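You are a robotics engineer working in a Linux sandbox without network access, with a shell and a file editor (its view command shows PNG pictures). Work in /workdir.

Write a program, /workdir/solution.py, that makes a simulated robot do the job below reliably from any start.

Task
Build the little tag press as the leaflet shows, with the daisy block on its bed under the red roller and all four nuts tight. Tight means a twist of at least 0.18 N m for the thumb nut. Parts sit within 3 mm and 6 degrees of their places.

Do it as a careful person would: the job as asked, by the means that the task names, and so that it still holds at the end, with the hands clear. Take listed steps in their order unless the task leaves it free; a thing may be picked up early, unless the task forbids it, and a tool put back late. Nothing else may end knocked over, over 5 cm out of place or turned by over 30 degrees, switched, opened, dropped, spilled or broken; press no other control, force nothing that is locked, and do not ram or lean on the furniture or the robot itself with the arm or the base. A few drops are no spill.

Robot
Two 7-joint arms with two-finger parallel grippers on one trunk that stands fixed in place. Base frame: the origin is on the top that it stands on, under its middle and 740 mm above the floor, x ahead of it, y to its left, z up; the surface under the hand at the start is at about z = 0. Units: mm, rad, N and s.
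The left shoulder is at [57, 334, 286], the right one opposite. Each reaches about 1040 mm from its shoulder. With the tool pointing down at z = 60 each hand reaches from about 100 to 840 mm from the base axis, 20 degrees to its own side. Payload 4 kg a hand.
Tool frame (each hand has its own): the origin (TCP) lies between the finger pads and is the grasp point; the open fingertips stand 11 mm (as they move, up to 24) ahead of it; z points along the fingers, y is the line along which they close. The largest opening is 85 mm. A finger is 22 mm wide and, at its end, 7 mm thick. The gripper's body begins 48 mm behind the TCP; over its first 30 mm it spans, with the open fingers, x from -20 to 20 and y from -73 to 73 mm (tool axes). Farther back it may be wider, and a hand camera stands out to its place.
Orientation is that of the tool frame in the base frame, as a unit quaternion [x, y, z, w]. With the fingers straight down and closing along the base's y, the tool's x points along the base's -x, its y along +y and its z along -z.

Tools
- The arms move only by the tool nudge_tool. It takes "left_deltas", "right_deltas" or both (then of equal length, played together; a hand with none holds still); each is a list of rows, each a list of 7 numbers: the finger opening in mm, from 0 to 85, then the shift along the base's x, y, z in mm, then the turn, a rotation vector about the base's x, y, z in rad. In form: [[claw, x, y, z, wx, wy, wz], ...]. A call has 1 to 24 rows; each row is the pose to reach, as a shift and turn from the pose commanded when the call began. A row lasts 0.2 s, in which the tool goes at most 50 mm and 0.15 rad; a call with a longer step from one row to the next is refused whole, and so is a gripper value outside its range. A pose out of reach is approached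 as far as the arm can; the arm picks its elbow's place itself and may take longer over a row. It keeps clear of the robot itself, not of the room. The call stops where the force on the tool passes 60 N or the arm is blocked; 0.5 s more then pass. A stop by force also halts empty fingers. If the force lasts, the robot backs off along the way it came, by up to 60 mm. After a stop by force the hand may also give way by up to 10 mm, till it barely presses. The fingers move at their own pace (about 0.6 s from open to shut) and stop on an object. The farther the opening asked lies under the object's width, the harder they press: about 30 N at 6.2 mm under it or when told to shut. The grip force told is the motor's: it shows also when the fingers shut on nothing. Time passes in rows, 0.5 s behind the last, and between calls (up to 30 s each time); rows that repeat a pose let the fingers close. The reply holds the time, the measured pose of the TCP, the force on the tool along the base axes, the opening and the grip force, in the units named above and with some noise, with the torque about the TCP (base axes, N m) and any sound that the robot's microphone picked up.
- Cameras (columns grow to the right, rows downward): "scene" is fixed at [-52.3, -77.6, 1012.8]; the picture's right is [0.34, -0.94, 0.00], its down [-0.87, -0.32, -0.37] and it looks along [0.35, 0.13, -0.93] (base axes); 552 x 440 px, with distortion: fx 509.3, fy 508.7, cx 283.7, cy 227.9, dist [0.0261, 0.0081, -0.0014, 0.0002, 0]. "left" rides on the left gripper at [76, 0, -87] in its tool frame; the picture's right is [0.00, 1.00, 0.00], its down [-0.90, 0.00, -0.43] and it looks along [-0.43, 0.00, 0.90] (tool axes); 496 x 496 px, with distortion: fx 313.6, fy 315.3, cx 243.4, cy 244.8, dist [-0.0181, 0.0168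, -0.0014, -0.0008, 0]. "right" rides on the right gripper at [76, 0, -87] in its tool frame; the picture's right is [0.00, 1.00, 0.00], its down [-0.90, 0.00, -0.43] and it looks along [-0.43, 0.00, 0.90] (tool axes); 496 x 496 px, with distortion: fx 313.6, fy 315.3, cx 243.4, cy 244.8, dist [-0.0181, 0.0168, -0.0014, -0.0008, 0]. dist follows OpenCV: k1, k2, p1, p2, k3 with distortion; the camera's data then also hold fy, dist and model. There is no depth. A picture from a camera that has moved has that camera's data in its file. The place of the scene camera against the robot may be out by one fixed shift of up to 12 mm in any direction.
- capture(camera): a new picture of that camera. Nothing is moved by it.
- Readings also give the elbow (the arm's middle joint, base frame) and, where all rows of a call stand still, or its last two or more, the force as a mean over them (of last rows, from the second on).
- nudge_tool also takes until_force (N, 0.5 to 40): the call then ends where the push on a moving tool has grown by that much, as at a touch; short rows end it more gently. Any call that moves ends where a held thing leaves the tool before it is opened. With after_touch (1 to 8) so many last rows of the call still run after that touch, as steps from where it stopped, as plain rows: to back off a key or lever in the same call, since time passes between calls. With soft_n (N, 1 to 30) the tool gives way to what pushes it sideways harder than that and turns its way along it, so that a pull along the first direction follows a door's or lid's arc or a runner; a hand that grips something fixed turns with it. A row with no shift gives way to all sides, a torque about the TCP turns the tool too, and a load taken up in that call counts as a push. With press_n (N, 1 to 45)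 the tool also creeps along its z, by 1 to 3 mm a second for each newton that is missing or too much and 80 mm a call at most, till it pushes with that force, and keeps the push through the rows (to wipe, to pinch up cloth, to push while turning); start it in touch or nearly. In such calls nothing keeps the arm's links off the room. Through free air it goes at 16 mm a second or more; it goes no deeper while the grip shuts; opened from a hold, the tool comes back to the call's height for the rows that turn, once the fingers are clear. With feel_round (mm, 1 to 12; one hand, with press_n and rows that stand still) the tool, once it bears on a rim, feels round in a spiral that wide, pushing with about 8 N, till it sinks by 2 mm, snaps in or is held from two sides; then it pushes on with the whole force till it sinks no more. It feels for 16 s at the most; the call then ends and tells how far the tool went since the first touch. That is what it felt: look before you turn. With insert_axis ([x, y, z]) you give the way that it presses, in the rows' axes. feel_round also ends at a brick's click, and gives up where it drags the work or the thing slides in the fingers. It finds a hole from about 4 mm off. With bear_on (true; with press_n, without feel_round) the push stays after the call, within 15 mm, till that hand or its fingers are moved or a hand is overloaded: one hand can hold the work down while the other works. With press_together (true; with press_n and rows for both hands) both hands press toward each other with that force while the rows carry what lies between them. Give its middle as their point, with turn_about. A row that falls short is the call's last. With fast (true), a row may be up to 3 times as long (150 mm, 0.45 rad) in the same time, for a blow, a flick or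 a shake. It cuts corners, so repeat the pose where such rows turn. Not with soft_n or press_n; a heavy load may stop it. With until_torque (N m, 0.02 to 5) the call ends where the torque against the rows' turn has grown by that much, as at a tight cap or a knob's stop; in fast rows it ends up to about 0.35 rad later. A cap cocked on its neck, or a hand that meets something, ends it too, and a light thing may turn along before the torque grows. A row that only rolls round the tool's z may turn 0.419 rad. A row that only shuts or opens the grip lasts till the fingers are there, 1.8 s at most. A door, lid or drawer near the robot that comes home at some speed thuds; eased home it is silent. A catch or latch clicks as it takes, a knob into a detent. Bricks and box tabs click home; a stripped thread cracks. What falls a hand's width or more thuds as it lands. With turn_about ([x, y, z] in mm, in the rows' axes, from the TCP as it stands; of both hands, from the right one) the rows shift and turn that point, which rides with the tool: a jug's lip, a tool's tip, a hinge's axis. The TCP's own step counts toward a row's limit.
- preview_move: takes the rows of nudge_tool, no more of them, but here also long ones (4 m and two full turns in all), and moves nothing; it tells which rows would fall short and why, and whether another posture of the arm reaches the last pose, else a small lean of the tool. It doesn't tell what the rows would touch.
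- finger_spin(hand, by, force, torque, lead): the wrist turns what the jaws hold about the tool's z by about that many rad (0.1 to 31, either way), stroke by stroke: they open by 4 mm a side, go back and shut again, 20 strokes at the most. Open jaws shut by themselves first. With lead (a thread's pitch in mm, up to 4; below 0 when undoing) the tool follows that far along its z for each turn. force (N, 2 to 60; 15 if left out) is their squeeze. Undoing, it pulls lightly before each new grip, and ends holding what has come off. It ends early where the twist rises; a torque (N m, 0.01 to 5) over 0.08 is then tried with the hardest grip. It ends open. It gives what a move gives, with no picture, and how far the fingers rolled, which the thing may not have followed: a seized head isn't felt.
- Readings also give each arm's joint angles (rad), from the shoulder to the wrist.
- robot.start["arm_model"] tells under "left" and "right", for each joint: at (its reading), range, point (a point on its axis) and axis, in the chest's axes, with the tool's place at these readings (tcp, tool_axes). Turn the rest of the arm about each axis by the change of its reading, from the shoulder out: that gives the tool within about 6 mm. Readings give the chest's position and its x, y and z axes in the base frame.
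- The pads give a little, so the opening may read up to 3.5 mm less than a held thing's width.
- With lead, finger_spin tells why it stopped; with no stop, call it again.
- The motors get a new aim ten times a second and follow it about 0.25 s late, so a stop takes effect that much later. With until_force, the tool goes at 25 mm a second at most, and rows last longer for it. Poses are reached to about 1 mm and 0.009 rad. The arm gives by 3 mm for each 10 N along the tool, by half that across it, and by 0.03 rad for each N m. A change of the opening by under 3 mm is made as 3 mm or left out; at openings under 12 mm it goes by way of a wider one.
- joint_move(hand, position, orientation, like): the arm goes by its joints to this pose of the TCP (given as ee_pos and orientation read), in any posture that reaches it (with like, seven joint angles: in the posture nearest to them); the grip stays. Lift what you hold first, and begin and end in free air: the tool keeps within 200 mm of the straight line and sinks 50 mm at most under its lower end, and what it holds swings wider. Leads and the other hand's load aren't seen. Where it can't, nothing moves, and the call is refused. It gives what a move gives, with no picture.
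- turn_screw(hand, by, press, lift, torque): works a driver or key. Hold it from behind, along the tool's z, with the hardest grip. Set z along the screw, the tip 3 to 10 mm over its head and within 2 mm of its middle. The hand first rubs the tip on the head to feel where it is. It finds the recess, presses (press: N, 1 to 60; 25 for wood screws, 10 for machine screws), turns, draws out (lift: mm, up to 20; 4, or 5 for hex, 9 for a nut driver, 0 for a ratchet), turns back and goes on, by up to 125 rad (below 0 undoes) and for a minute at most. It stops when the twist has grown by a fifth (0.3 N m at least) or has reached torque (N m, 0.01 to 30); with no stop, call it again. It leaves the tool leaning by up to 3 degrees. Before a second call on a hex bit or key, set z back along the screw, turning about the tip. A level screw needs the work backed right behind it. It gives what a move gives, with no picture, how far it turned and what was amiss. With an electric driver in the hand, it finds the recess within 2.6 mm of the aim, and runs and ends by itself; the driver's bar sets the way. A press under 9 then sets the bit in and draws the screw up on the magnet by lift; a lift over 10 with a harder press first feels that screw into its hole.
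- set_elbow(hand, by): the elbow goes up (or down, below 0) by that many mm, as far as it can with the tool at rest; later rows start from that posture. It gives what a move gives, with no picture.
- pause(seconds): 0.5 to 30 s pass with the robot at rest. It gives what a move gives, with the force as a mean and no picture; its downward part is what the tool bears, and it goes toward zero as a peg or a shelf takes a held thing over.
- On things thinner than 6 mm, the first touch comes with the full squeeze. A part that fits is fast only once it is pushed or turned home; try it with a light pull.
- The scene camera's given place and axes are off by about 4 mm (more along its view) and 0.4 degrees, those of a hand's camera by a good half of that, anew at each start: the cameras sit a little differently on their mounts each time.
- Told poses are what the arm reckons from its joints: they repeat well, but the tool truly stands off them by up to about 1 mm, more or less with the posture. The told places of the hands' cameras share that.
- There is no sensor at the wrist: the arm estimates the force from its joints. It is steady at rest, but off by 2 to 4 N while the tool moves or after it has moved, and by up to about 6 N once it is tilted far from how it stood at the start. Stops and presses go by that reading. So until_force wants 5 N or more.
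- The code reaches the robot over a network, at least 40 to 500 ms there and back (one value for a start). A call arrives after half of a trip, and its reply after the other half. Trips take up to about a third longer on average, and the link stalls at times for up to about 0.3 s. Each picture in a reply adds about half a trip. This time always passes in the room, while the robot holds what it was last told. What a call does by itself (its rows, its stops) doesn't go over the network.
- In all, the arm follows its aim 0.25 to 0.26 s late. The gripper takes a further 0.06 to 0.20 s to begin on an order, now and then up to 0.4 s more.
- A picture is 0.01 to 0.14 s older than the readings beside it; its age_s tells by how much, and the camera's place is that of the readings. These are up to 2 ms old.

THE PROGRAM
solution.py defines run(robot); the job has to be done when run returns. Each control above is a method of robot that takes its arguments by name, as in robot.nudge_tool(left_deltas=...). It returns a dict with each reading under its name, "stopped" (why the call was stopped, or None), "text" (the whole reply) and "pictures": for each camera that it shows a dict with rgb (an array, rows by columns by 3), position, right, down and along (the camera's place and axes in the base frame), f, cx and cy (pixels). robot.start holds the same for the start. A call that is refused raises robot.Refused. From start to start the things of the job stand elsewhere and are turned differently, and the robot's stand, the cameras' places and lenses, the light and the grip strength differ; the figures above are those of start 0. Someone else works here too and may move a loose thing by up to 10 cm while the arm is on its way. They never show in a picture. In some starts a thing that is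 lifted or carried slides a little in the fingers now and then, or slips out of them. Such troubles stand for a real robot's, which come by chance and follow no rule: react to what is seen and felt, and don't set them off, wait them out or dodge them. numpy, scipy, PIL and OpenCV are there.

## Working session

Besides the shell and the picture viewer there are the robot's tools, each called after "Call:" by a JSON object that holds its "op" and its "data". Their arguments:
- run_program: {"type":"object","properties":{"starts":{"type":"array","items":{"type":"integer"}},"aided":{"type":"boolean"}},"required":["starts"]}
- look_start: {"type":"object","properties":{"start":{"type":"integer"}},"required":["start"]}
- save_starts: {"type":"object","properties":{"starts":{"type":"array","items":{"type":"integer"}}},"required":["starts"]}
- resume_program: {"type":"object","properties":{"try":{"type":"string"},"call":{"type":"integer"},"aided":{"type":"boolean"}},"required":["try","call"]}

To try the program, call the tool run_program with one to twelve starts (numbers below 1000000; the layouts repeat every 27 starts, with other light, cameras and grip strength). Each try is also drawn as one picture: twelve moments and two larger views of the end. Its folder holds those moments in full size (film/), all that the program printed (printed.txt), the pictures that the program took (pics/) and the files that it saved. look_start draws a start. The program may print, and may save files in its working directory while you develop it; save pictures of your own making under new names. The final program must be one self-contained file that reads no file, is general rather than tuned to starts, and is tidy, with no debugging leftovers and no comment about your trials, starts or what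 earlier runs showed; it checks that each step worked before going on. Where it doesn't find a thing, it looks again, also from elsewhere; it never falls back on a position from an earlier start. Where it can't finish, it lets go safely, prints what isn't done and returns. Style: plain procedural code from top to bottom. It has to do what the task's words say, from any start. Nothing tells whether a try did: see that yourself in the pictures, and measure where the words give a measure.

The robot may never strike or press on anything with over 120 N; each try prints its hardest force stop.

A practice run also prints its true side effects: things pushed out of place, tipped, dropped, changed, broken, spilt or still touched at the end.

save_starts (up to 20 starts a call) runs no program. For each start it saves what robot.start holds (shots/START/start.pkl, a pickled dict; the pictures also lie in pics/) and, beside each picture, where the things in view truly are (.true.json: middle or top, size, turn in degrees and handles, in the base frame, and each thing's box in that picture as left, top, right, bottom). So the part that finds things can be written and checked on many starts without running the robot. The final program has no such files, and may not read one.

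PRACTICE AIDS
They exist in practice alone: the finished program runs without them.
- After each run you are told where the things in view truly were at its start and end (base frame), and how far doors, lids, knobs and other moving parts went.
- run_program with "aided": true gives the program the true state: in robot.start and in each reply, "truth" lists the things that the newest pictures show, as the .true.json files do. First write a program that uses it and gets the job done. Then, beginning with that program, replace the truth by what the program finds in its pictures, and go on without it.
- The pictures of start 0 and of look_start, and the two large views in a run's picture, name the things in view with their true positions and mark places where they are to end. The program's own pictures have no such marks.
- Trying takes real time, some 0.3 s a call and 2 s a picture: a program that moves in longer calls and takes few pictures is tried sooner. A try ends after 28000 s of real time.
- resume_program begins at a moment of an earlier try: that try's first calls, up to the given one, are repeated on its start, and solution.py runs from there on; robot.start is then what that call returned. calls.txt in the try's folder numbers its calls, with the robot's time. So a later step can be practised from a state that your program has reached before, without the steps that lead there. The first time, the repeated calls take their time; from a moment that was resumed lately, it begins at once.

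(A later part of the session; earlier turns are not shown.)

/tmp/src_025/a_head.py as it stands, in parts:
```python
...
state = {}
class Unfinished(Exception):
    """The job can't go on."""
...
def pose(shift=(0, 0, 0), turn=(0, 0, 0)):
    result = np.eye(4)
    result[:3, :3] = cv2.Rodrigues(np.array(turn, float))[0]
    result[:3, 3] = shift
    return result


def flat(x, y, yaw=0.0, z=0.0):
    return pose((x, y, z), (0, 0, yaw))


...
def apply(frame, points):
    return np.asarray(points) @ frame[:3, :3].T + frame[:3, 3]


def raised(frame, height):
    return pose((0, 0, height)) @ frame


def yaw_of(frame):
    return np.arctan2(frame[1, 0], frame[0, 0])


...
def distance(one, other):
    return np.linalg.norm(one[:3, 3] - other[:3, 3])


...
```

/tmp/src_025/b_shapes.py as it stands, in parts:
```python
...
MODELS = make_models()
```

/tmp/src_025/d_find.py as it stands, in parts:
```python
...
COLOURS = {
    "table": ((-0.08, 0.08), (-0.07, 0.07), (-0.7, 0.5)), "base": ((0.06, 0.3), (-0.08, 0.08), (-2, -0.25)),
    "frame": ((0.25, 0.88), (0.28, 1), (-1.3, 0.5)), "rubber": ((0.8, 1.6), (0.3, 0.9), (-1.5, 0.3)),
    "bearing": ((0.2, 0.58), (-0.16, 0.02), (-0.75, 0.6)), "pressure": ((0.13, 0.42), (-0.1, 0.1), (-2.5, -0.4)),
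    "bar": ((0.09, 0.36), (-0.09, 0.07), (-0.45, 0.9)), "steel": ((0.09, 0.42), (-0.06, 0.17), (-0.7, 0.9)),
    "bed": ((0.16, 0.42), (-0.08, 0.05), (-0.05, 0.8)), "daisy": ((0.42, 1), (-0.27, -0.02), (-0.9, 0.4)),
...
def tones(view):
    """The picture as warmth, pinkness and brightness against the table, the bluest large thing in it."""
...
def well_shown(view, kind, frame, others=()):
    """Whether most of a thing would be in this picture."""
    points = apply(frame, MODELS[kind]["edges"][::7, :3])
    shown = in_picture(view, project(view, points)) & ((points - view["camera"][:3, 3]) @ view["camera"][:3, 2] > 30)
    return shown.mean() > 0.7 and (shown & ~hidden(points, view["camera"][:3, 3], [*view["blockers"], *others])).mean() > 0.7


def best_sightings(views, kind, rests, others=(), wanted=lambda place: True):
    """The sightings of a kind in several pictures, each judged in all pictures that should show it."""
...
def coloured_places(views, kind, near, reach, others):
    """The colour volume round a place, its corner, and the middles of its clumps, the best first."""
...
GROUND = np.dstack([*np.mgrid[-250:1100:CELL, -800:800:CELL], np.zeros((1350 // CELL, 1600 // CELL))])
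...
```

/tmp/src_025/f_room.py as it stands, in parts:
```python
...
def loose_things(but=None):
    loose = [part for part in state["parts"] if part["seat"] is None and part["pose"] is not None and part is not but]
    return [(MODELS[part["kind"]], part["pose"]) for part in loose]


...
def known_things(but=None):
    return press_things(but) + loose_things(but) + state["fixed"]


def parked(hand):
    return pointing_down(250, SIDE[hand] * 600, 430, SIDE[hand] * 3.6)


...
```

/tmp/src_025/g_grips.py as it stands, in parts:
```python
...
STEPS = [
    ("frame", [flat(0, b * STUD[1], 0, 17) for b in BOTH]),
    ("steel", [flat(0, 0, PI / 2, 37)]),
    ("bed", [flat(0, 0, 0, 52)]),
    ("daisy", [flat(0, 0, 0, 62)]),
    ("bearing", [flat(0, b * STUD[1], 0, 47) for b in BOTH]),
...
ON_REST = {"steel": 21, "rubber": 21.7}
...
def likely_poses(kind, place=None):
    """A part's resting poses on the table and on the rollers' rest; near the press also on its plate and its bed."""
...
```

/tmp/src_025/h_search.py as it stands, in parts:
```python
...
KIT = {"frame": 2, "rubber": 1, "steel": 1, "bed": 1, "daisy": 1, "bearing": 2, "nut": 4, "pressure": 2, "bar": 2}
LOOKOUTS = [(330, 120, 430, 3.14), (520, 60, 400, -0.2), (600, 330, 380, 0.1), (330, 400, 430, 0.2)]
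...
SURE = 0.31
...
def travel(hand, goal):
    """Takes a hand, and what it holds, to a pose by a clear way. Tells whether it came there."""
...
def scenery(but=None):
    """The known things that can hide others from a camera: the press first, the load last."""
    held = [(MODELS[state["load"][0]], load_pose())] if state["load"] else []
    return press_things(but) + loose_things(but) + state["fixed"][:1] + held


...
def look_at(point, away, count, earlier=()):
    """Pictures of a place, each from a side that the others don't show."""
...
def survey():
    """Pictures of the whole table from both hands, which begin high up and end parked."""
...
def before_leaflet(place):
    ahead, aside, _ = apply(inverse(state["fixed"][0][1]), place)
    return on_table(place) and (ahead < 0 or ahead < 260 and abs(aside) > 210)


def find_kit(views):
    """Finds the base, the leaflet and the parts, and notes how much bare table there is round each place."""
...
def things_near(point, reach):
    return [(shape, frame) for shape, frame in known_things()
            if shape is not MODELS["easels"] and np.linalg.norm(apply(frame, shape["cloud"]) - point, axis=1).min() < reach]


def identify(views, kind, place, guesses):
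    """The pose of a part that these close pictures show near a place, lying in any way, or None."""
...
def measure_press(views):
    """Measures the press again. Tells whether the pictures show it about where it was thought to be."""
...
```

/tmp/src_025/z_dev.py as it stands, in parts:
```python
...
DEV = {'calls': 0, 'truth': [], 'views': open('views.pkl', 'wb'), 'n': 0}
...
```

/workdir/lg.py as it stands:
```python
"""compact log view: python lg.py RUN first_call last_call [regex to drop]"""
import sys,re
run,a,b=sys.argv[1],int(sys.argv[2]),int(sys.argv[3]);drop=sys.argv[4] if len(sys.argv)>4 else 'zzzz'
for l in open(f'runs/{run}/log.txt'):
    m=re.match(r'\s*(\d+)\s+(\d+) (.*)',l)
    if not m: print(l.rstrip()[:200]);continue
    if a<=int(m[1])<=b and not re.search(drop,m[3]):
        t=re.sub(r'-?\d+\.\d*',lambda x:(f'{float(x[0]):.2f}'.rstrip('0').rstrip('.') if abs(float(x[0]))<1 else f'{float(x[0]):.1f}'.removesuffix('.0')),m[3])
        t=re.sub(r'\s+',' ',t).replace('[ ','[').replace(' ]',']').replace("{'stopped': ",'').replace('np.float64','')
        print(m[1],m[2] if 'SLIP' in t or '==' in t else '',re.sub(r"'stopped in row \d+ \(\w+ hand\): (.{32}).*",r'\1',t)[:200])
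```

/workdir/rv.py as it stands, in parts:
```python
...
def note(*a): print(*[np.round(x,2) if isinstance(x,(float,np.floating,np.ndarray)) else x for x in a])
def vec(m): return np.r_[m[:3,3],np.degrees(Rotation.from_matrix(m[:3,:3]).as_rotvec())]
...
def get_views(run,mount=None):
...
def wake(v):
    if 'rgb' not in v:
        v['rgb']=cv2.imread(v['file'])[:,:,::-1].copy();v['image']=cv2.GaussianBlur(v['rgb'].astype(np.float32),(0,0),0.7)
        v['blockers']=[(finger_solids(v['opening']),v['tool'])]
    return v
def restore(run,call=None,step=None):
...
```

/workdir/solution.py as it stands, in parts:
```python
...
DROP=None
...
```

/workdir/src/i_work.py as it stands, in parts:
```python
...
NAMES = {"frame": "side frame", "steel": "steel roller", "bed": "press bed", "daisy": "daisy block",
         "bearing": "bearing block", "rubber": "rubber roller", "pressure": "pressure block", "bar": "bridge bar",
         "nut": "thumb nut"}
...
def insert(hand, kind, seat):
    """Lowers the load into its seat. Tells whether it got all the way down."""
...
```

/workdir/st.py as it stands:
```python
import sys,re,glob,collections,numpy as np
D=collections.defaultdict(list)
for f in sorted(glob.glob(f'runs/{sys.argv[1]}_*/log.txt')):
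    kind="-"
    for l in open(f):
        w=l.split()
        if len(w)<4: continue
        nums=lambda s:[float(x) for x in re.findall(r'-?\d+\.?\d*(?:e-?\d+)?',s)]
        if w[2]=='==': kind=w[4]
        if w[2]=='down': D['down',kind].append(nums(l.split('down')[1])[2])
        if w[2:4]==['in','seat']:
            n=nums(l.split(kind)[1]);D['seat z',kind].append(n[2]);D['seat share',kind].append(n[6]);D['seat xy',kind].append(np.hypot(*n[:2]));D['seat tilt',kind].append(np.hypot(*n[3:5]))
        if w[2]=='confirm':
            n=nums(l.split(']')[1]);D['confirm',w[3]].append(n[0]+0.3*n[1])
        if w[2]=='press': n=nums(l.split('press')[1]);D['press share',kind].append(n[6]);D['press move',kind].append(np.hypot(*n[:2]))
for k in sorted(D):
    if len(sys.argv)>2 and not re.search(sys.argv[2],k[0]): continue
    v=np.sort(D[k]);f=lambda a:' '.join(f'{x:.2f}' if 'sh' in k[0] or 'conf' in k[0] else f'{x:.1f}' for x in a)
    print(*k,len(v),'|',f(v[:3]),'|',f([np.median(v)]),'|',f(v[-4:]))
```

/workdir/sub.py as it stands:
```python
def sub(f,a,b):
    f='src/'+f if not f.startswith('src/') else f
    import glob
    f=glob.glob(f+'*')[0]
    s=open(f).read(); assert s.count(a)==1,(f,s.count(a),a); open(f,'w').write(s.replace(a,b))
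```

```bash
cd /workdir; export OMP_NUM_THREADS=1; cat > /tmp/e4.py <<'E'
import sys;sys.path.insert(0,'/workdir')
from sub import sub
sub('d_','''    low, high = np.transpose(COLOURS[kind])
    mask = cv2.inRange(tones(view), low, high)
    if kind in ("base", "pressure"):
        mask |= cv2.inRange(tones(view), (-0.2, -0.15, -5), (0.45, 0.15, -0.9))
''','''    mask = cv2.inRange(tones(view), *np.transpose(COLOURS[kind]))
    if view.get("any colour"):
        mask = ~cv2.inRange(tones(view), *np.transpose(COLOURS["table"]))
    elif kind in ("base", "pressure"):
        mask |= cv2.inRange(tones(view), (-0.2, -0.15, -5), (0.45, 0.15, -0.9))
    elif kind in PALE_IN_GLARE:
        mask[(view["image"][..., 0] > 240) & (tones(view)[..., 0] > PALE_IN_GLARE[kind])] = 255
''')
sub('d_','''    "nut": ((0.45, 2.2), (-1.2, -0.21), (-1.4, 0.8)),
}
''','''    "nut": ((0.45, 2.2), (-1.2, -0.21), (-1.4, 0.8)),
}

# The least warmth that the bright parts keep where a picture is overexposed.
PALE_IN_GLARE = {"bed": 0.03, "bar": 0.03, "steel": 0.03, "bearing": 0.08, "daisy": 0.15, "nut": 0.15}
''')
sub('d_','''def colour_volume(''','''def sightings_by_shape(views, kind, rests, others, wanted):
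    """The clear sightings of a kind among all that isn't the table, for when the light has changed its colour."""
    found = best_sightings([{**view, "any colour": True} for view in views], kind, rests, others, wanted)
    return [frame for merit, frame in found if merit > 1.3 * SURE]


def colour_volume(''')
sub('d_','''CELL, VOXEL = 5, 4
''','''SURE = 0.31
CELL, VOXEL = 5, 4
''')
sub('h_','''SURE = 0.31
''','')
sub('h_','''LOOKOUTS = [(330, 120, 430, 3.14), (520, 60, 400, -0.2), (600, 330, 380, 0.1), (330, 400, 430, 0.2)]
''','''LOOKOUTS = [[(330, 120, 430, 3.14), (520, 60, 400, -0.2), (600, 330, 380, 0.1), (330, 400, 430, 0.2)],
            [(230, 60, 430, 2.6), (430, 190, 430, 1.0), (640, 200, 400, -0.3), (420, 480, 430, 1.6)]]
''')
sub('h_','''def survey():
''','''def survey(places):
''')
sub('h_','''for x, y, z, yaw in LOOKOUTS]''','''for x, y, z, yaw in places]''')
sub('h_','''    views = survey()
''','''    views = survey(LOOKOUTS[0])
''')
sub('h_','''        for frame in places:
            bare |= np.linalg.norm(GROUND[..., :2] - frame[:2, 3], axis=2) < MODELS[kind]["radius"] + 15
''','''    for part in state["parts"]:
        if part["pose"] is None:
            upright = [pose((0, 0, ON_REST.get(part["kind"], 0)))]
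            part["pose"] = next(iter(sightings_by_shape(views, part["kind"], upright, scenery(), before_leaflet)), None)
            note("by shape", part["kind"], part["pose"] is not None and vec(part["pose"]))  #DEV
    for shape, frame in loose_things():
        bare |= np.linalg.norm(GROUND[..., :2] - frame[:2, 3], axis=2) < shape["radius"] + 15
''')
sub('h_','''    """Looks for a part that isn't where it was: round a place first, then over the whole table, then on the press."""
    kind, views, checked = part["kind"], [], []
    middle, press = MODELS[kind]["middle"], state["press"][:3, 3]
    part["pose"] = None
    for centre, away in [(near, 300), (near, 420)] * (near is not None) + [(None, 0), (press, 330)]:
        if centre is None:
            state["claw"].update(left=85, right=85)
            views += survey() if travel(state["hand"], parked(state["hand"])) else []
        else:
            views += look_at((*centre[:2], 20), away, 2 if away == 300 else 3, views)
        found = best_sightings(views, kind, likely_poses(kind, centre), scenery(), before_leaflet)[:2]
        clumps = [] if centre is None else coloured_places(views, kind, centre, 220, things_near(centre, 330))[2]
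        places = [apply(frame, middle) for merit, frame in found if merit > 1.5 * SURE]
        places += [apply(frame, middle) for frame in guesses] + [clump for clump in clumps if before_leaflet(clump)][:2]
        places += [apply(frame, middle) for merit, frame in found if merit > 0.5 * SURE]
        note("hunt", kind, away, [(round(merit, 2), vec(frame).round().tolist()) for merit, frame in found], np.array(clumps[:3]).tolist())  #DEV
        for place in places:
            if all(np.linalg.norm(place - other) > 35 for other in checked):
                checked.append(place)
                close = look_at(place, 220, 3)
                close += look_at(place, 340, 3 - len(close), close)
                close += [view for view in views if well_shown(view, kind, pose(place))][:3 - len(close)]
                if np.linalg.norm((place - press)[:2]) < 130:
                    measure_press(close)
                    guesses = [*guesses, *(state["press"] @ seat for seat in dict(STEPS)[kind])]
                part["pose"] = identify(close, kind, place, guesses) if close else None
                if part["pose"] is not None:
                    part["failed"] = []
                    return
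    raise Unfinished(f"a {NAMES[kind]} can't be found")
''','''    """Looks for a part that isn't where it was, going close to each place where the pictures suggest it."""
    kind, views, checked = part["kind"], [], []
    part["pose"] = None
    for centre in widening_search(near, views):
        for place, hints in leads(views, kind, centre, guesses):
            if all(np.linalg.norm(place - other) > 35 for other in checked):
                checked.append(place)
                close = look_at(place, 220, 3)
                close += look_at(place, 340, 3 - len(close), close)
                close += [view for view in views if well_shown(view, kind, pose(place))][:3 - len(close)]
                if close and np.linalg.norm((place - state["press"][:3, 3])[:2]) < 130:
                    measure_press(close)
                    hints += [state["press"] @ seat for seat in dict(STEPS)[kind]]
                part["pose"] = identify(close, kind, place, [*guesses, *hints]) if close else None
                if part["pose"] is not None:
                    part["failed"] = []
                    return
    raise Unfinished(f"a {NAMES[kind]} can't be found")
''')
sub('h_','''def hunt(part''','''def widening_search(near, views):
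    """Adds pictures to views step by step: round a place, of the table, of the press, of the table from elsewhere.

    After each step it yields the place that was looked at, or None for the table.
    """
    for away, count in [(300, 2), (420, 3)] * (near is not None):
        views += look_at((*near[:2], 20), away, count, views)
        yield near
    for lookouts in LOOKOUTS[::-1]:
        state["claw"].update(left=85, right=85)
        views += survey(lookouts) if travel(state["hand"], parked(state["hand"])) else []
        yield None
        views += look_at(raised(state["press"], 20)[:3, 3], 330, 3, views)
        yield state["press"][:3, 3]


def leads(views, kind, centre, guesses):
    """Yields the places where these pictures suggest a part, the likeliest first, each with poses to try there."""
    middle, rests = MODELS[kind]["middle"], likely_poses(kind, centre)
    found = best_sightings(views, kind, rests, scenery(), before_leaflet)[:2]
    note("hunt", kind, len(views), [(round(merit, 2), vec(frame).round().tolist()) for merit, frame in found])  #DEV
    for frame in [*(frame for merit, frame in found if merit > 1.5 * SURE), *guesses]:
        yield apply(frame, middle), []
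    if centre is not None:
        clumps = coloured_places(views, kind, centre, 220, things_near(centre, 330))[2]
        note("clumps", np.array(clumps[:3]).tolist())  #DEV
        for clump in list(filter(before_leaflet, clumps))[:2]:
            yield clump, []
    for frame in (frame for merit, frame in found if merit > 0.5 * SURE):
        yield apply(frame, middle), []
    for frame in sightings_by_shape(views, kind, rests, scenery(), before_leaflet)[:2]:
        note("by shape", vec(frame))  #DEV
        yield apply(frame, middle), [frame]


def hunt(part''')
E
python /tmp/e4.py
cat > /tmp/sv2.py <<'E'
"""re-runs the first survey's vision on a recorded run"""
import sys;sys.path.insert(0,'/workdir')
from rv import *
import rv,time
for run in sys.argv[1:]:
    V=get_views(run);V=[wake(v) for c,v in V.items() if c<=24][:10];restore(run,step=1);old=state['parts']
    out=[];rv.note=lambda *a:out.append(a)
    state.update(parts=[],fixed=[],load=None);t0=time.time();find_kit(V)
    print(run[-2:],' '.join(f"{a[1][:3]} {(a[2]+[(0,)]*5)[KIT[a[1]]-1][0]:.2f}/{(a[2]+[(0,)]*5)[KIT[a[1]]][0]:.2f}" for a in out if a[0]=='found'),[a for a in out if a[0]=='by shape'],flush=True)
    res=[]
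    for p in state['parts']:
        P,p['pose']=p['pose'],None
        f=best_sightings([{**v,'any colour':True} for v in V],p['kind'],[pose((0,0,ON_REST.get(p['kind'],0)))],scenery(),before_leaflet) if p['kind'] not in [r[0] for r in res] else None
        if f is not None: res.append((p['kind'],max([m for m,F in f if distance(F,P)<10],default=0),max([m for m,F in f if distance(F,P)>=10],default=0)))
        p['pose']=P
    print('    blind',*[f'{k[:3]} {a:.2f}/{b:.2f}' for k,a,b in res],round(time.time()-t0),flush=True)
E
python /tmp/sv2.py 025_start{72,54,55,56,60,63} > /tmp/a.txt 2>&1 & python /tmp/sv2.py 025_start{69,70,74,75,76,78} > /tmp/b.txt 2>&1; wait; cat /tmp/a.txt /tmp/b.txt | cut -c1-220
```

```text
72 fra 0.62/0.00 rub 0.60/0.00 ste 0.43/0.16 bed 0.62/0.00 dai 0.55/0.24 bea 0.69/0.00 nut 0.62/0.00 pre 0.51/0.00 bar 0.62/0.00 []
    blind fra 0.69/0.18 rub 0.47/0.23 ste 0.35/0.22 bed 0.58/0.17 dai 0.64/0.26 bea 0.61/0.21 nut 0.33/0.18 pre 0.64/0.00 bar 0.73/0.46 27
54 fra 0.62/0.00 rub 0.58/0.00 ste 0.49/0.00 bed 0.66/0.00 dai 0.53/0.16 bea 0.61/0.00 nut 0.58/0.00 pre 0.53/0.00 bar 0.62/0.21 []
    blind fra 0.70/0.00 rub 0.33/0.17 ste 0.41/0.20 bed 0.68/0.00 dai 0.64/0.20 bea 0.60/0.26 nut 0.25/0.15 pre 0.62/0.19 bar 0.65/0.30 31
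55 fra 0.68/0.00 rub 0.48/0.00 ste 0.46/0.20 bed 0.64/0.00 dai 0.54/0.13 bea 0.76/0.00 nut 0.64/0.00 pre 0.64/0.00 bar 0.62/0.20 []
    blind fra 0.74/0.00 rub 0.45/0.15 ste 0.22/0.25 bed 0.70/0.22 dai 0.54/0.13 bea 0.71/0.21 nut 0.28/0.19 pre 0.70/0.00 bar 0.67/0.40 23
56 fra 0.49/0.00 rub 0.41/0.00 ste 0.42/0.15 bed 0.63/0.00 dai 0.39/0.11 bea 0.70/0.00 nut 0.67/0.00 pre 0.58/0.20 bar 0.56/0.21 []
    blind fra 0.75/0.00 rub 0.37/0.16 ste 0.19/0.22 bed 0.67/0.15 dai 0.30/0.23 bea 0.64/0.20 nut 0.23/0.22 pre 0.64/0.00 bar 0.72/0.46 25
60 fra 0.58/0.00 rub 0.56/0.00 ste 0.49/0.19 bed 0.69/0.00 dai 0.55/0.11 bea 0.64/0.00 nut 0.65/0.00 pre 0.46/0.22 bar 0.56/0.21 []
    blind fra 0.72/0.00 rub 0.46/0.18 ste 0.31/0.18 bed 0.76/0.00 dai 0.66/0.00 bea 0.73/0.00 nut 0.30/0.16 pre 0.64/0.00 bar 0.64/0.44 30
63 fra 0.64/0.00 rub 0.46/0.00 ste 0.59/0.00 bed 0.75/0.00 dai 0.37/0.27 bea 0.62/0.00 nut 0.74/0.00 pre 0.59/0.19 bar 0.50/0.23 []
    blind fra 0.74/0.15 rub 0.42/0.15 ste 0.37/0.19 bed 0.79/0.00 dai 0.50/0.12 bea 0.64/0.00 nut 0.29/0.17 pre 0.67/0.00 bar 0.60/0.41 28
69 fra 0.47/0.00 rub 0.46/0.00 ste 0.44/0.18 bed 0.55/0.00 dai 0.41/0.21 bea 0.62/0.20 nut 0.58/0.00 pre 0.60/0.00 bar 0.69/0.22 []
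    blind fra 0.61/0.21 rub 0.43/0.19 ste 0.32/0.25 bed 0.60/0.13 dai 0.25/0.19 bea 0.62/0.21 nut 0.27/0.20 pre 0.66/0.00 bar 0.76/0.51 24
70 fra 0.55/0.00 rub 0.54/0.00 ste 0.47/0.16 bed 0.67/0.00 dai 0.38/0.25 bea 0.62/0.00 nut 0.59/0.00 pre 0.46/0.00 bar 0.71/0.24 []
    blind fra 0.61/0.23 rub 0.44/0.22 ste 0.36/0.20 bed 0.68/0.00 dai 0.45/0.21 bea 0.60/0.00 nut 0.21/0.18 pre 0.63/0.26 bar 0.73/0.44 30
74 fra 0.72/0.00 rub 0.58/0.00 ste 0.38/0.20 bed 0.68/0.00 dai 0.49/0.19 bea 0.55/0.14 nut 0.59/0.00 pre 0.41/0.00 bar 0.56/0.23 []
    blind fra 0.72/0.00 rub 0.42/0.30 ste 0.41/0.18 bed 0.71/0.00 dai 0.60/0.25 bea 0.65/0.00 nut 0.28/0.15 pre 0.52/0.00 bar 0.66/0.44 27
75 fra 0.70/0.00 rub 0.46/0.00 ste 0.61/0.20 bed 0.68/0.00 dai 0.53/0.12 bea 0.54/0.00 nut 0.73/0.00 pre 0.55/0.20 bar 0.57/0.25 []
    blind fra 0.66/0.00 rub 0.42/0.21 ste 0.41/0.19 bed 0.73/0.00 dai 0.66/0.00 bea 0.71/0.00 nut 0.28/0.21 pre 0.63/0.00 bar 0.67/0.40 27
76 fra 0.62/0.00 rub 0.43/0.00 ste 0.49/0.19 bed 0.52/0.00 dai 0.41/0.16 bea 0.58/0.18 nut 0.55/0.00 pre 0.44/0.14 bar 0.58/0.00 []
    blind fra 0.70/0.00 rub 0.39/0.20 ste 0.29/0.24 bed 0.56/0.23 dai 0.56/0.00 bea 0.64/0.00 nut 0.29/0.16 pre 0.58/0.19 bar 0.70/0.41 26
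78 fra 0.39/0.00 rub 0.51/0.00 ste 0.50/0.00 bed 0.55/0.00 dai 0.43/0.20 bea 0.58/0.00 nut 0.54/0.00 pre 0.55/0.00 bar 0.75/0.00 []
    blind fra 0.68/0.00 rub 0.40/0.20 ste 0.33/0.20 bed 0.54/0.17 dai 0.53/0.00 bea 0.63/0.00 nut 0.23/0.17 pre 0.60/0.00 bar 0.78/0.44 27
```

```bash
cd /workdir; export OMP_NUM_THREADS=1; cat > /tmp/e5.py <<'E'
import sys;sys.path.insert(0,'/workdir')
from sub import sub
sub('d_','''        mask = ~cv2.inRange(tones(view), *np.transpose(COLOURS["table"]))
''','''        mask = cv2.erode(~cv2.inRange(tones(view), *np.transpose(COLOURS["table"])), None)
''')
sub('d_','''def sightings_by_shape(views, kind, rests, others, wanted):
    """The clear sightings of a kind among all that isn't the table, for when the light has changed its colour."""
    found = best_sightings([{**view, "any colour": True} for view in views], kind, rests, others, wanted)
    return [frame for merit, frame in found if merit > 1.3 * SURE]


''','')
sub('h_','''def find_kit(views):''','''def sightings_by_shape(views, kind, rests):
    """The clear sightings of a kind among all that isn't known yet, for when the light has changed its colour."""
    found = best_sightings([{**view, "any colour": True} for view in views], kind, rests, known_things(), before_leaflet)
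    return [frame for merit, frame in found if merit > 1.3 * SURE]


def find_kit(views):''')
a='''    rollers = [part["pose"] for part in state["parts"] if part["kind"] in ON_REST and part["pose"] is not None]
    if len(rollers) == 2 and distance(*rollers) < 80:
        state["fixed"].append((MODELS["rest"], flat(*np.mean(rollers, 0)[:2, 3], yaw_of(rollers[0]))))
'''
sub('h_',a,'')
sub('h_','''    for part in state["parts"]:
        if part["pose"] is None:
            upright''',a+'''    for part in state["parts"]:
        if part["pose"] is None:
            upright''')
sub('h_','upright, scenery(), before_leaflet)), None)','upright)), None)')
sub('h_','sightings_by_shape(views, kind, rests, scenery(), before_leaflet)[:2]','sightings_by_shape(views, kind, rests)[:2]')
E
python /tmp/e5.py; sed -i 's/\],scenery(),before_leaflet) if/],known_things(),before_leaflet) if/' /tmp/sv2.py; cp /tmp/sv2.py sv2.py
python /tmp/sv2.py 025_start{72,54,55,56,60,63} > /tmp/a.txt 2>&1 & python /tmp/sv2.py 025_start{69,70,74,75,76,78} > /tmp/b.txt 2>&1; wait; cat /tmp/a.txt /tmp/b.txt | grep -v '^[0-9]' | cut -c1-220
```

```text
    blind fra 0.72/0.19 rub 0.00/0.19 ste 0.00/0.23 bed 0.65/0.00 dai 0.82/0.00 bea 0.76/0.00 nut 0.70/0.00 pre 0.48/0.00 bar 0.65/0.00 19
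    blind fra 0.73/0.00 rub 0.00/0.17 ste 0.00/0.21 bed 0.66/0.00 dai 0.81/0.00 bea 0.63/0.30 nut 0.53/0.13 pre 0.35/0.13 bar 0.75/0.00 24
    blind fra 0.76/0.00 rub 0.28/0.09 ste 0.00/0.00 bed 0.65/0.00 dai 0.78/0.00 bea 0.81/0.00 nut 0.73/0.00 pre 0.60/0.00 bar 0.64/0.00 18
    blind fra 0.76/0.00 rub 0.00/0.09 ste 0.00/0.00 bed 0.64/0.00 dai 0.70/0.00 bea 0.74/0.00 nut 0.64/0.00 pre 0.52/0.00 bar 0.75/0.00 18
    blind fra 0.72/0.00 rub 0.23/0.18 ste 0.00/0.13 bed 0.70/0.00 dai 0.84/0.00 bea 0.82/0.00 nut 0.70/0.00 pre 0.56/0.00 bar 0.46/0.26 21
    blind fra 0.77/0.00 rub 0.00/0.17 ste 0.13/0.15 bed 0.73/0.00 dai 0.66/0.00 bea 0.67/0.00 nut 0.71/0.00 pre 0.45/0.00 bar 0.43/0.00 19
    blind fra 0.65/0.00 rub 0.19/0.00 ste 0.00/0.00 bed 0.56/0.00 dai 0.67/0.00 bea 0.70/0.00 nut 0.66/0.00 pre 0.55/0.00 bar 0.76/0.00 18
    blind fra 0.65/0.16 rub 0.20/0.22 ste 0.00/0.17 bed 0.67/0.00 dai 0.59/0.00 bea 0.69/0.17 nut 0.53/0.00 pre 0.49/0.21 bar 0.65/0.15 22
    blind fra 0.75/0.00 rub 0.00/0.19 ste 0.00/0.15 bed 0.68/0.00 dai 0.77/0.00 bea 0.67/0.20 nut 0.65/0.00 pre 0.35/0.00 bar 0.62/0.00 19
    blind fra 0.71/0.00 rub 0.00/0.19 ste 0.18/0.16 bed 0.68/0.00 dai 0.84/0.00 bea 0.72/0.00 nut 0.71/0.00 pre 0.40/0.00 bar 0.49/0.23 19
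    blind fra 0.73/0.00 rub 0.22/0.14 ste 0.00/0.00 bed 0.51/0.00 dai 0.72/0.00 bea 0.62/0.00 nut 0.65/0.27 pre 0.42/0.00 bar 0.62/0.00 19
    blind fra 0.71/0.00 rub 0.00/0.20 ste 0.00/0.25 bed 0.50/0.00 dai 0.66/0.00 bea 0.60/0.00 nut 0.58/0.00 pre 0.52/0.00 bar 0.66/0.00 19
```

```bash
cd /workdir; cat > an.sh <<'E'
#!/bin/bash
# anomalies per run: an.sh PREFIX
for r in runs/$1_*; do r=${r#runs/}; echo -n "${r#*start}: "; python lg.py $r 0 9000 | python -c "
import sys,re
o=[];kind=''
for l in sys.stdin:
    w=l.split()
    if '== plan' in l: kind=w[4][:3]; o+=[w[0]+':relay-'+kind]*(0 if l.rstrip().endswith('False') else 0)
    for key,t in (('SLIPPED','SLIP'),('bad grip','badgrip'),('put away','putaway'),('== slide','slide'),('REFUSED','REFUSED'),('by the joints','joints'),('Traceback','CRASH'),('by shape','shape'),(' drawn','drawn'),('SOUND','sound'),('TEST DROP','test'),(' hunt ','hunt'),('short by','short')):
        if key in l: o.append(w[0]+':'+t+('-'+kind if t in('SLIP','badgrip','putaway','hunt') else ''))
    if w[1:2]==['check'] and 'torque asked' not in l: o.append(w[0]+':CHECK?')
    if w[1:2]==['down']:
        z=float(re.findall(r'-?[\d.]+',l.split('down')[1])[2])
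        if z>8.5: o.append(f'{w[0]}:stuck-{kind}{z:.0f}')
print(*o)"; done
E
chmod +x an.sh; ./an.sh 025; python st.py 025 'seat xy|seat z|confirm|press share' | cut -c1-110
```

```text
54: 64:SLIP-fra 71:hunt-fra 209:drawn 429:SLIP-nut 437:hunt-nut 536:badgrip-nut 543:hunt-nut 614:SLIP-nut 624:hunt-nut
55: 157:SLIP-bed 164:hunt-bed
56: 60:SLIP-fra 67:hunt-fra 364:hunt-pre
60: 1:short
63: 474:SLIP-nut 481:hunt-nut 535:joints 546:joints
69: 60:stuck-fra122
70: 149:drawn 184:drawn 218:SLIP-bea 225:hunt-bea 240:SLIP-bea 247:hunt-bea
72: 33:SLIP-fra 44:hunt-fra 537:hunt-nut 551:hunt-nut
74: 44:stuck-fra122 224:SLIP-bea 235:hunt-bea 297:drawn 464:stuck-nut12 592:SLIP-nut 599:hunt-nut
75: 26:slide 37:hunt- 172:drawn
76: 144:drawn 324:joints 629:drawn
78: 134:drawn 465:hunt-nut
confirm bar 30 | 1.04 1.06 1.07 | 1.12 | 1.21 1.22 1.22 1.22
confirm bearing 31 | 1.06 1.07 1.08 | 1.17 | 1.20 1.21 1.22 1.25
confirm bed 15 | 0.94 0.96 1.00 | 1.12 | 1.16 1.17 1.22 1.22
confirm daisy 16 | 1.04 1.08 1.09 | 1.11 | 1.13 1.13 1.14 1.14
confirm frame 36 | 0.94 0.95 0.97 | 1.06 | 1.13 1.13 1.14 1.17
confirm nut 66 | -0.05 1.05 1.09 | 1.22 | 1.24 1.25 1.25 1.25
confirm pressure 31 | -0.05 1.02 1.02 | 1.16 | 1.20 1.20 1.20 1.23
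confirm rubber 17 | 0.83 0.85 0.86 | 0.91 | 0.95 0.95 0.96 0.99
confirm steel 16 | 0.73 0.75 0.79 | 0.91 | 0.99 1.02 1.08 1.10
press share - 12 | 0.64 0.73 0.73 | 0.80 | 0.84 0.86 0.89 0.89
press share bar 96 | 0.62 0.63 0.63 | 0.71 | 0.79 0.81 0.82 0.83
press share bearing 109 | 0.61 0.63 0.65 | 0.76 | 0.85 0.86 0.86 0.87
press share bed 65 | 0.41 0.46 0.48 | 0.70 | 0.83 0.83 0.86 0.88
press share daisy 65 | 0.55 0.57 0.58 | 0.74 | 0.83 0.84 0.85 0.87
press share frame 102 | 0.53 0.59 0.59 | 0.76 | 0.89 0.89 0.90 0.92
press share nut 296 | 0.52 0.55 0.56 | 0.70 | 0.82 0.82 0.83 0.84
press share pressure 96 | 0.60 0.60 0.61 | 0.71 | 0.78 0.79 0.79 0.80
press share rubber 48 | 0.56 0.57 0.58 | 0.70 | 0.80 0.80 0.82 0.83
press share steel 48 | 0.60 0.61 0.62 | 0.72 | 0.81 0.81 0.83 0.84
seat xy bar 24 | 0.1 0.1 0.1 | 0.3 | 0.6 0.6 0.7 0.8
seat xy bearing 24 | 0.2 0.2 0.3 | 0.8 | 1.1 1.1 1.2 1.2
seat xy bed 12 | 0.3 0.4 0.5 | 1.1 | 1.4 1.6 1.7 1.8
seat xy daisy 12 | 0.1 0.2 0.3 | 0.4 | 0.4 0.4 0.6 0.6
seat xy frame 24 | 0.1 0.2 0.2 | 0.7 | 1.1 1.1 1.1 1.3
seat xy nut 141 | 0.0 0.0 0.0 | 0.1 | 0.3 0.3 0.3 0.3
seat xy pressure 24 | 0.0 0.1 0.2 | 0.3 | 0.5 0.6 0.6 0.7
seat xy rubber 12 | 0.0 0.5 0.8 | 0.9 | 1.1 1.3 1.4 1.7
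seat xy steel 12 | 0.1 0.1 0.4 | 0.6 | 0.8 0.8 1.1 1.5
seat z bar 24 | -1.4 -1.4 -1.4 | -1.0 | -0.6 -0.6 -0.5 -0.5
seat z bearing 24 | -0.3 -0.3 -0.3 | 0.0 | 0.2 0.4 0.4 0.4
seat z bed 12 | -0.6 -0.5 -0.5 | -0.4 | -0.2 -0.2 -0.2 -0.1
seat z daisy 12 | -0.6 -0.5 -0.1 | 0.3 | 0.4 0.5 0.6 0.6
seat z frame 24 | -2.0 -1.6 -1.6 | -1.1 | -0.9 -0.8 -0.5 -0.3
seat z nut 141 | -2.1 -1.4 -1.4 | 4.6 | 6.2 6.3 6.6 6.6
seat z pressure 24 | -0.8 -0.8 -0.7 | -0.3 | -0.0 0.0 0.2 0.3
seat z rubber 12 | -1.9 -1.6 -1.3 | -0.4 | -0.3 -0.0 0.2 0.7
seat z steel 12 | -0.3 -0.3 0.0 | 0.2 | 0.3 0.3 0.4 0.4
```

```bash
cd /workdir; ls; wc -l src/*
```

```text
Run 017 (aided log; 2,5,7,8,10,11,13,14,16,17,21,26): 10/12; 16 = bed misfit 3 mm along X (rim spacing local minimum) + regrip on lips; 21 = robot's own body check (10 mm round OPEN gripper vs arm bases) + no retry in clear_round_press.
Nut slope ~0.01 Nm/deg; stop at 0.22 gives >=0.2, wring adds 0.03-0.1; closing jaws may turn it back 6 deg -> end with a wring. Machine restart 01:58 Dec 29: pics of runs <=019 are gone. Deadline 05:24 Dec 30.
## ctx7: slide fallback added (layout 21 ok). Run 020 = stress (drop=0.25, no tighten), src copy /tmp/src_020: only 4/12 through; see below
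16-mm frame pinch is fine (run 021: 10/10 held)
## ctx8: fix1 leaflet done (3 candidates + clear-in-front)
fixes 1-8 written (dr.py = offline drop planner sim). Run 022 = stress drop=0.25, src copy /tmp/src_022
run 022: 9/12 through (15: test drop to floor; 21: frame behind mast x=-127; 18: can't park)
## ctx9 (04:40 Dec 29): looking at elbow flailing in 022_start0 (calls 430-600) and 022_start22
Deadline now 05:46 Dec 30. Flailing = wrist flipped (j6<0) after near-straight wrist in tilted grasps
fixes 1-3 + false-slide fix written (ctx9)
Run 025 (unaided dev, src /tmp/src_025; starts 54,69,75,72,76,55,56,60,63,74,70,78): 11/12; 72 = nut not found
an.sh
build.py
col.pkl
col.py
d10.py
d11.py
d12.py
d13.py
d14.py
d15.py
d16.py
d2.py
d3.py
d4.py
d5.py
d6.py
d7.py
d8.py
d9.py
dims.py
dr.py
ds.py
eng0.py
ex1.py
ex2.py
ex3.py
ex4.py
gm.py
gs.py
kit.py
kl.py
l9.py
lf.py
lg.py
lib0.py
lint.py
log.txt
meas.py
ov.py
pics
pl.py
plotlay.py
runs
rv.py
shots
solution.py
src
st.py
start0
sub.py
sv.py
sv2.py
t1.py
t2.py
t21.py
t3.py
v
vis0.py
x1.txt
    85 src/a_head.py
   145 src/b_shapes.py
   237 src/c_camera.py
   285 src/d_find.py
   139 src/e_arm.py
   203 src/f_room.py
   316 src/g_grips.py
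   327 src/h_search.py
   511 src/i_work.py
    83 src/z_dev.py
  2331 total
```

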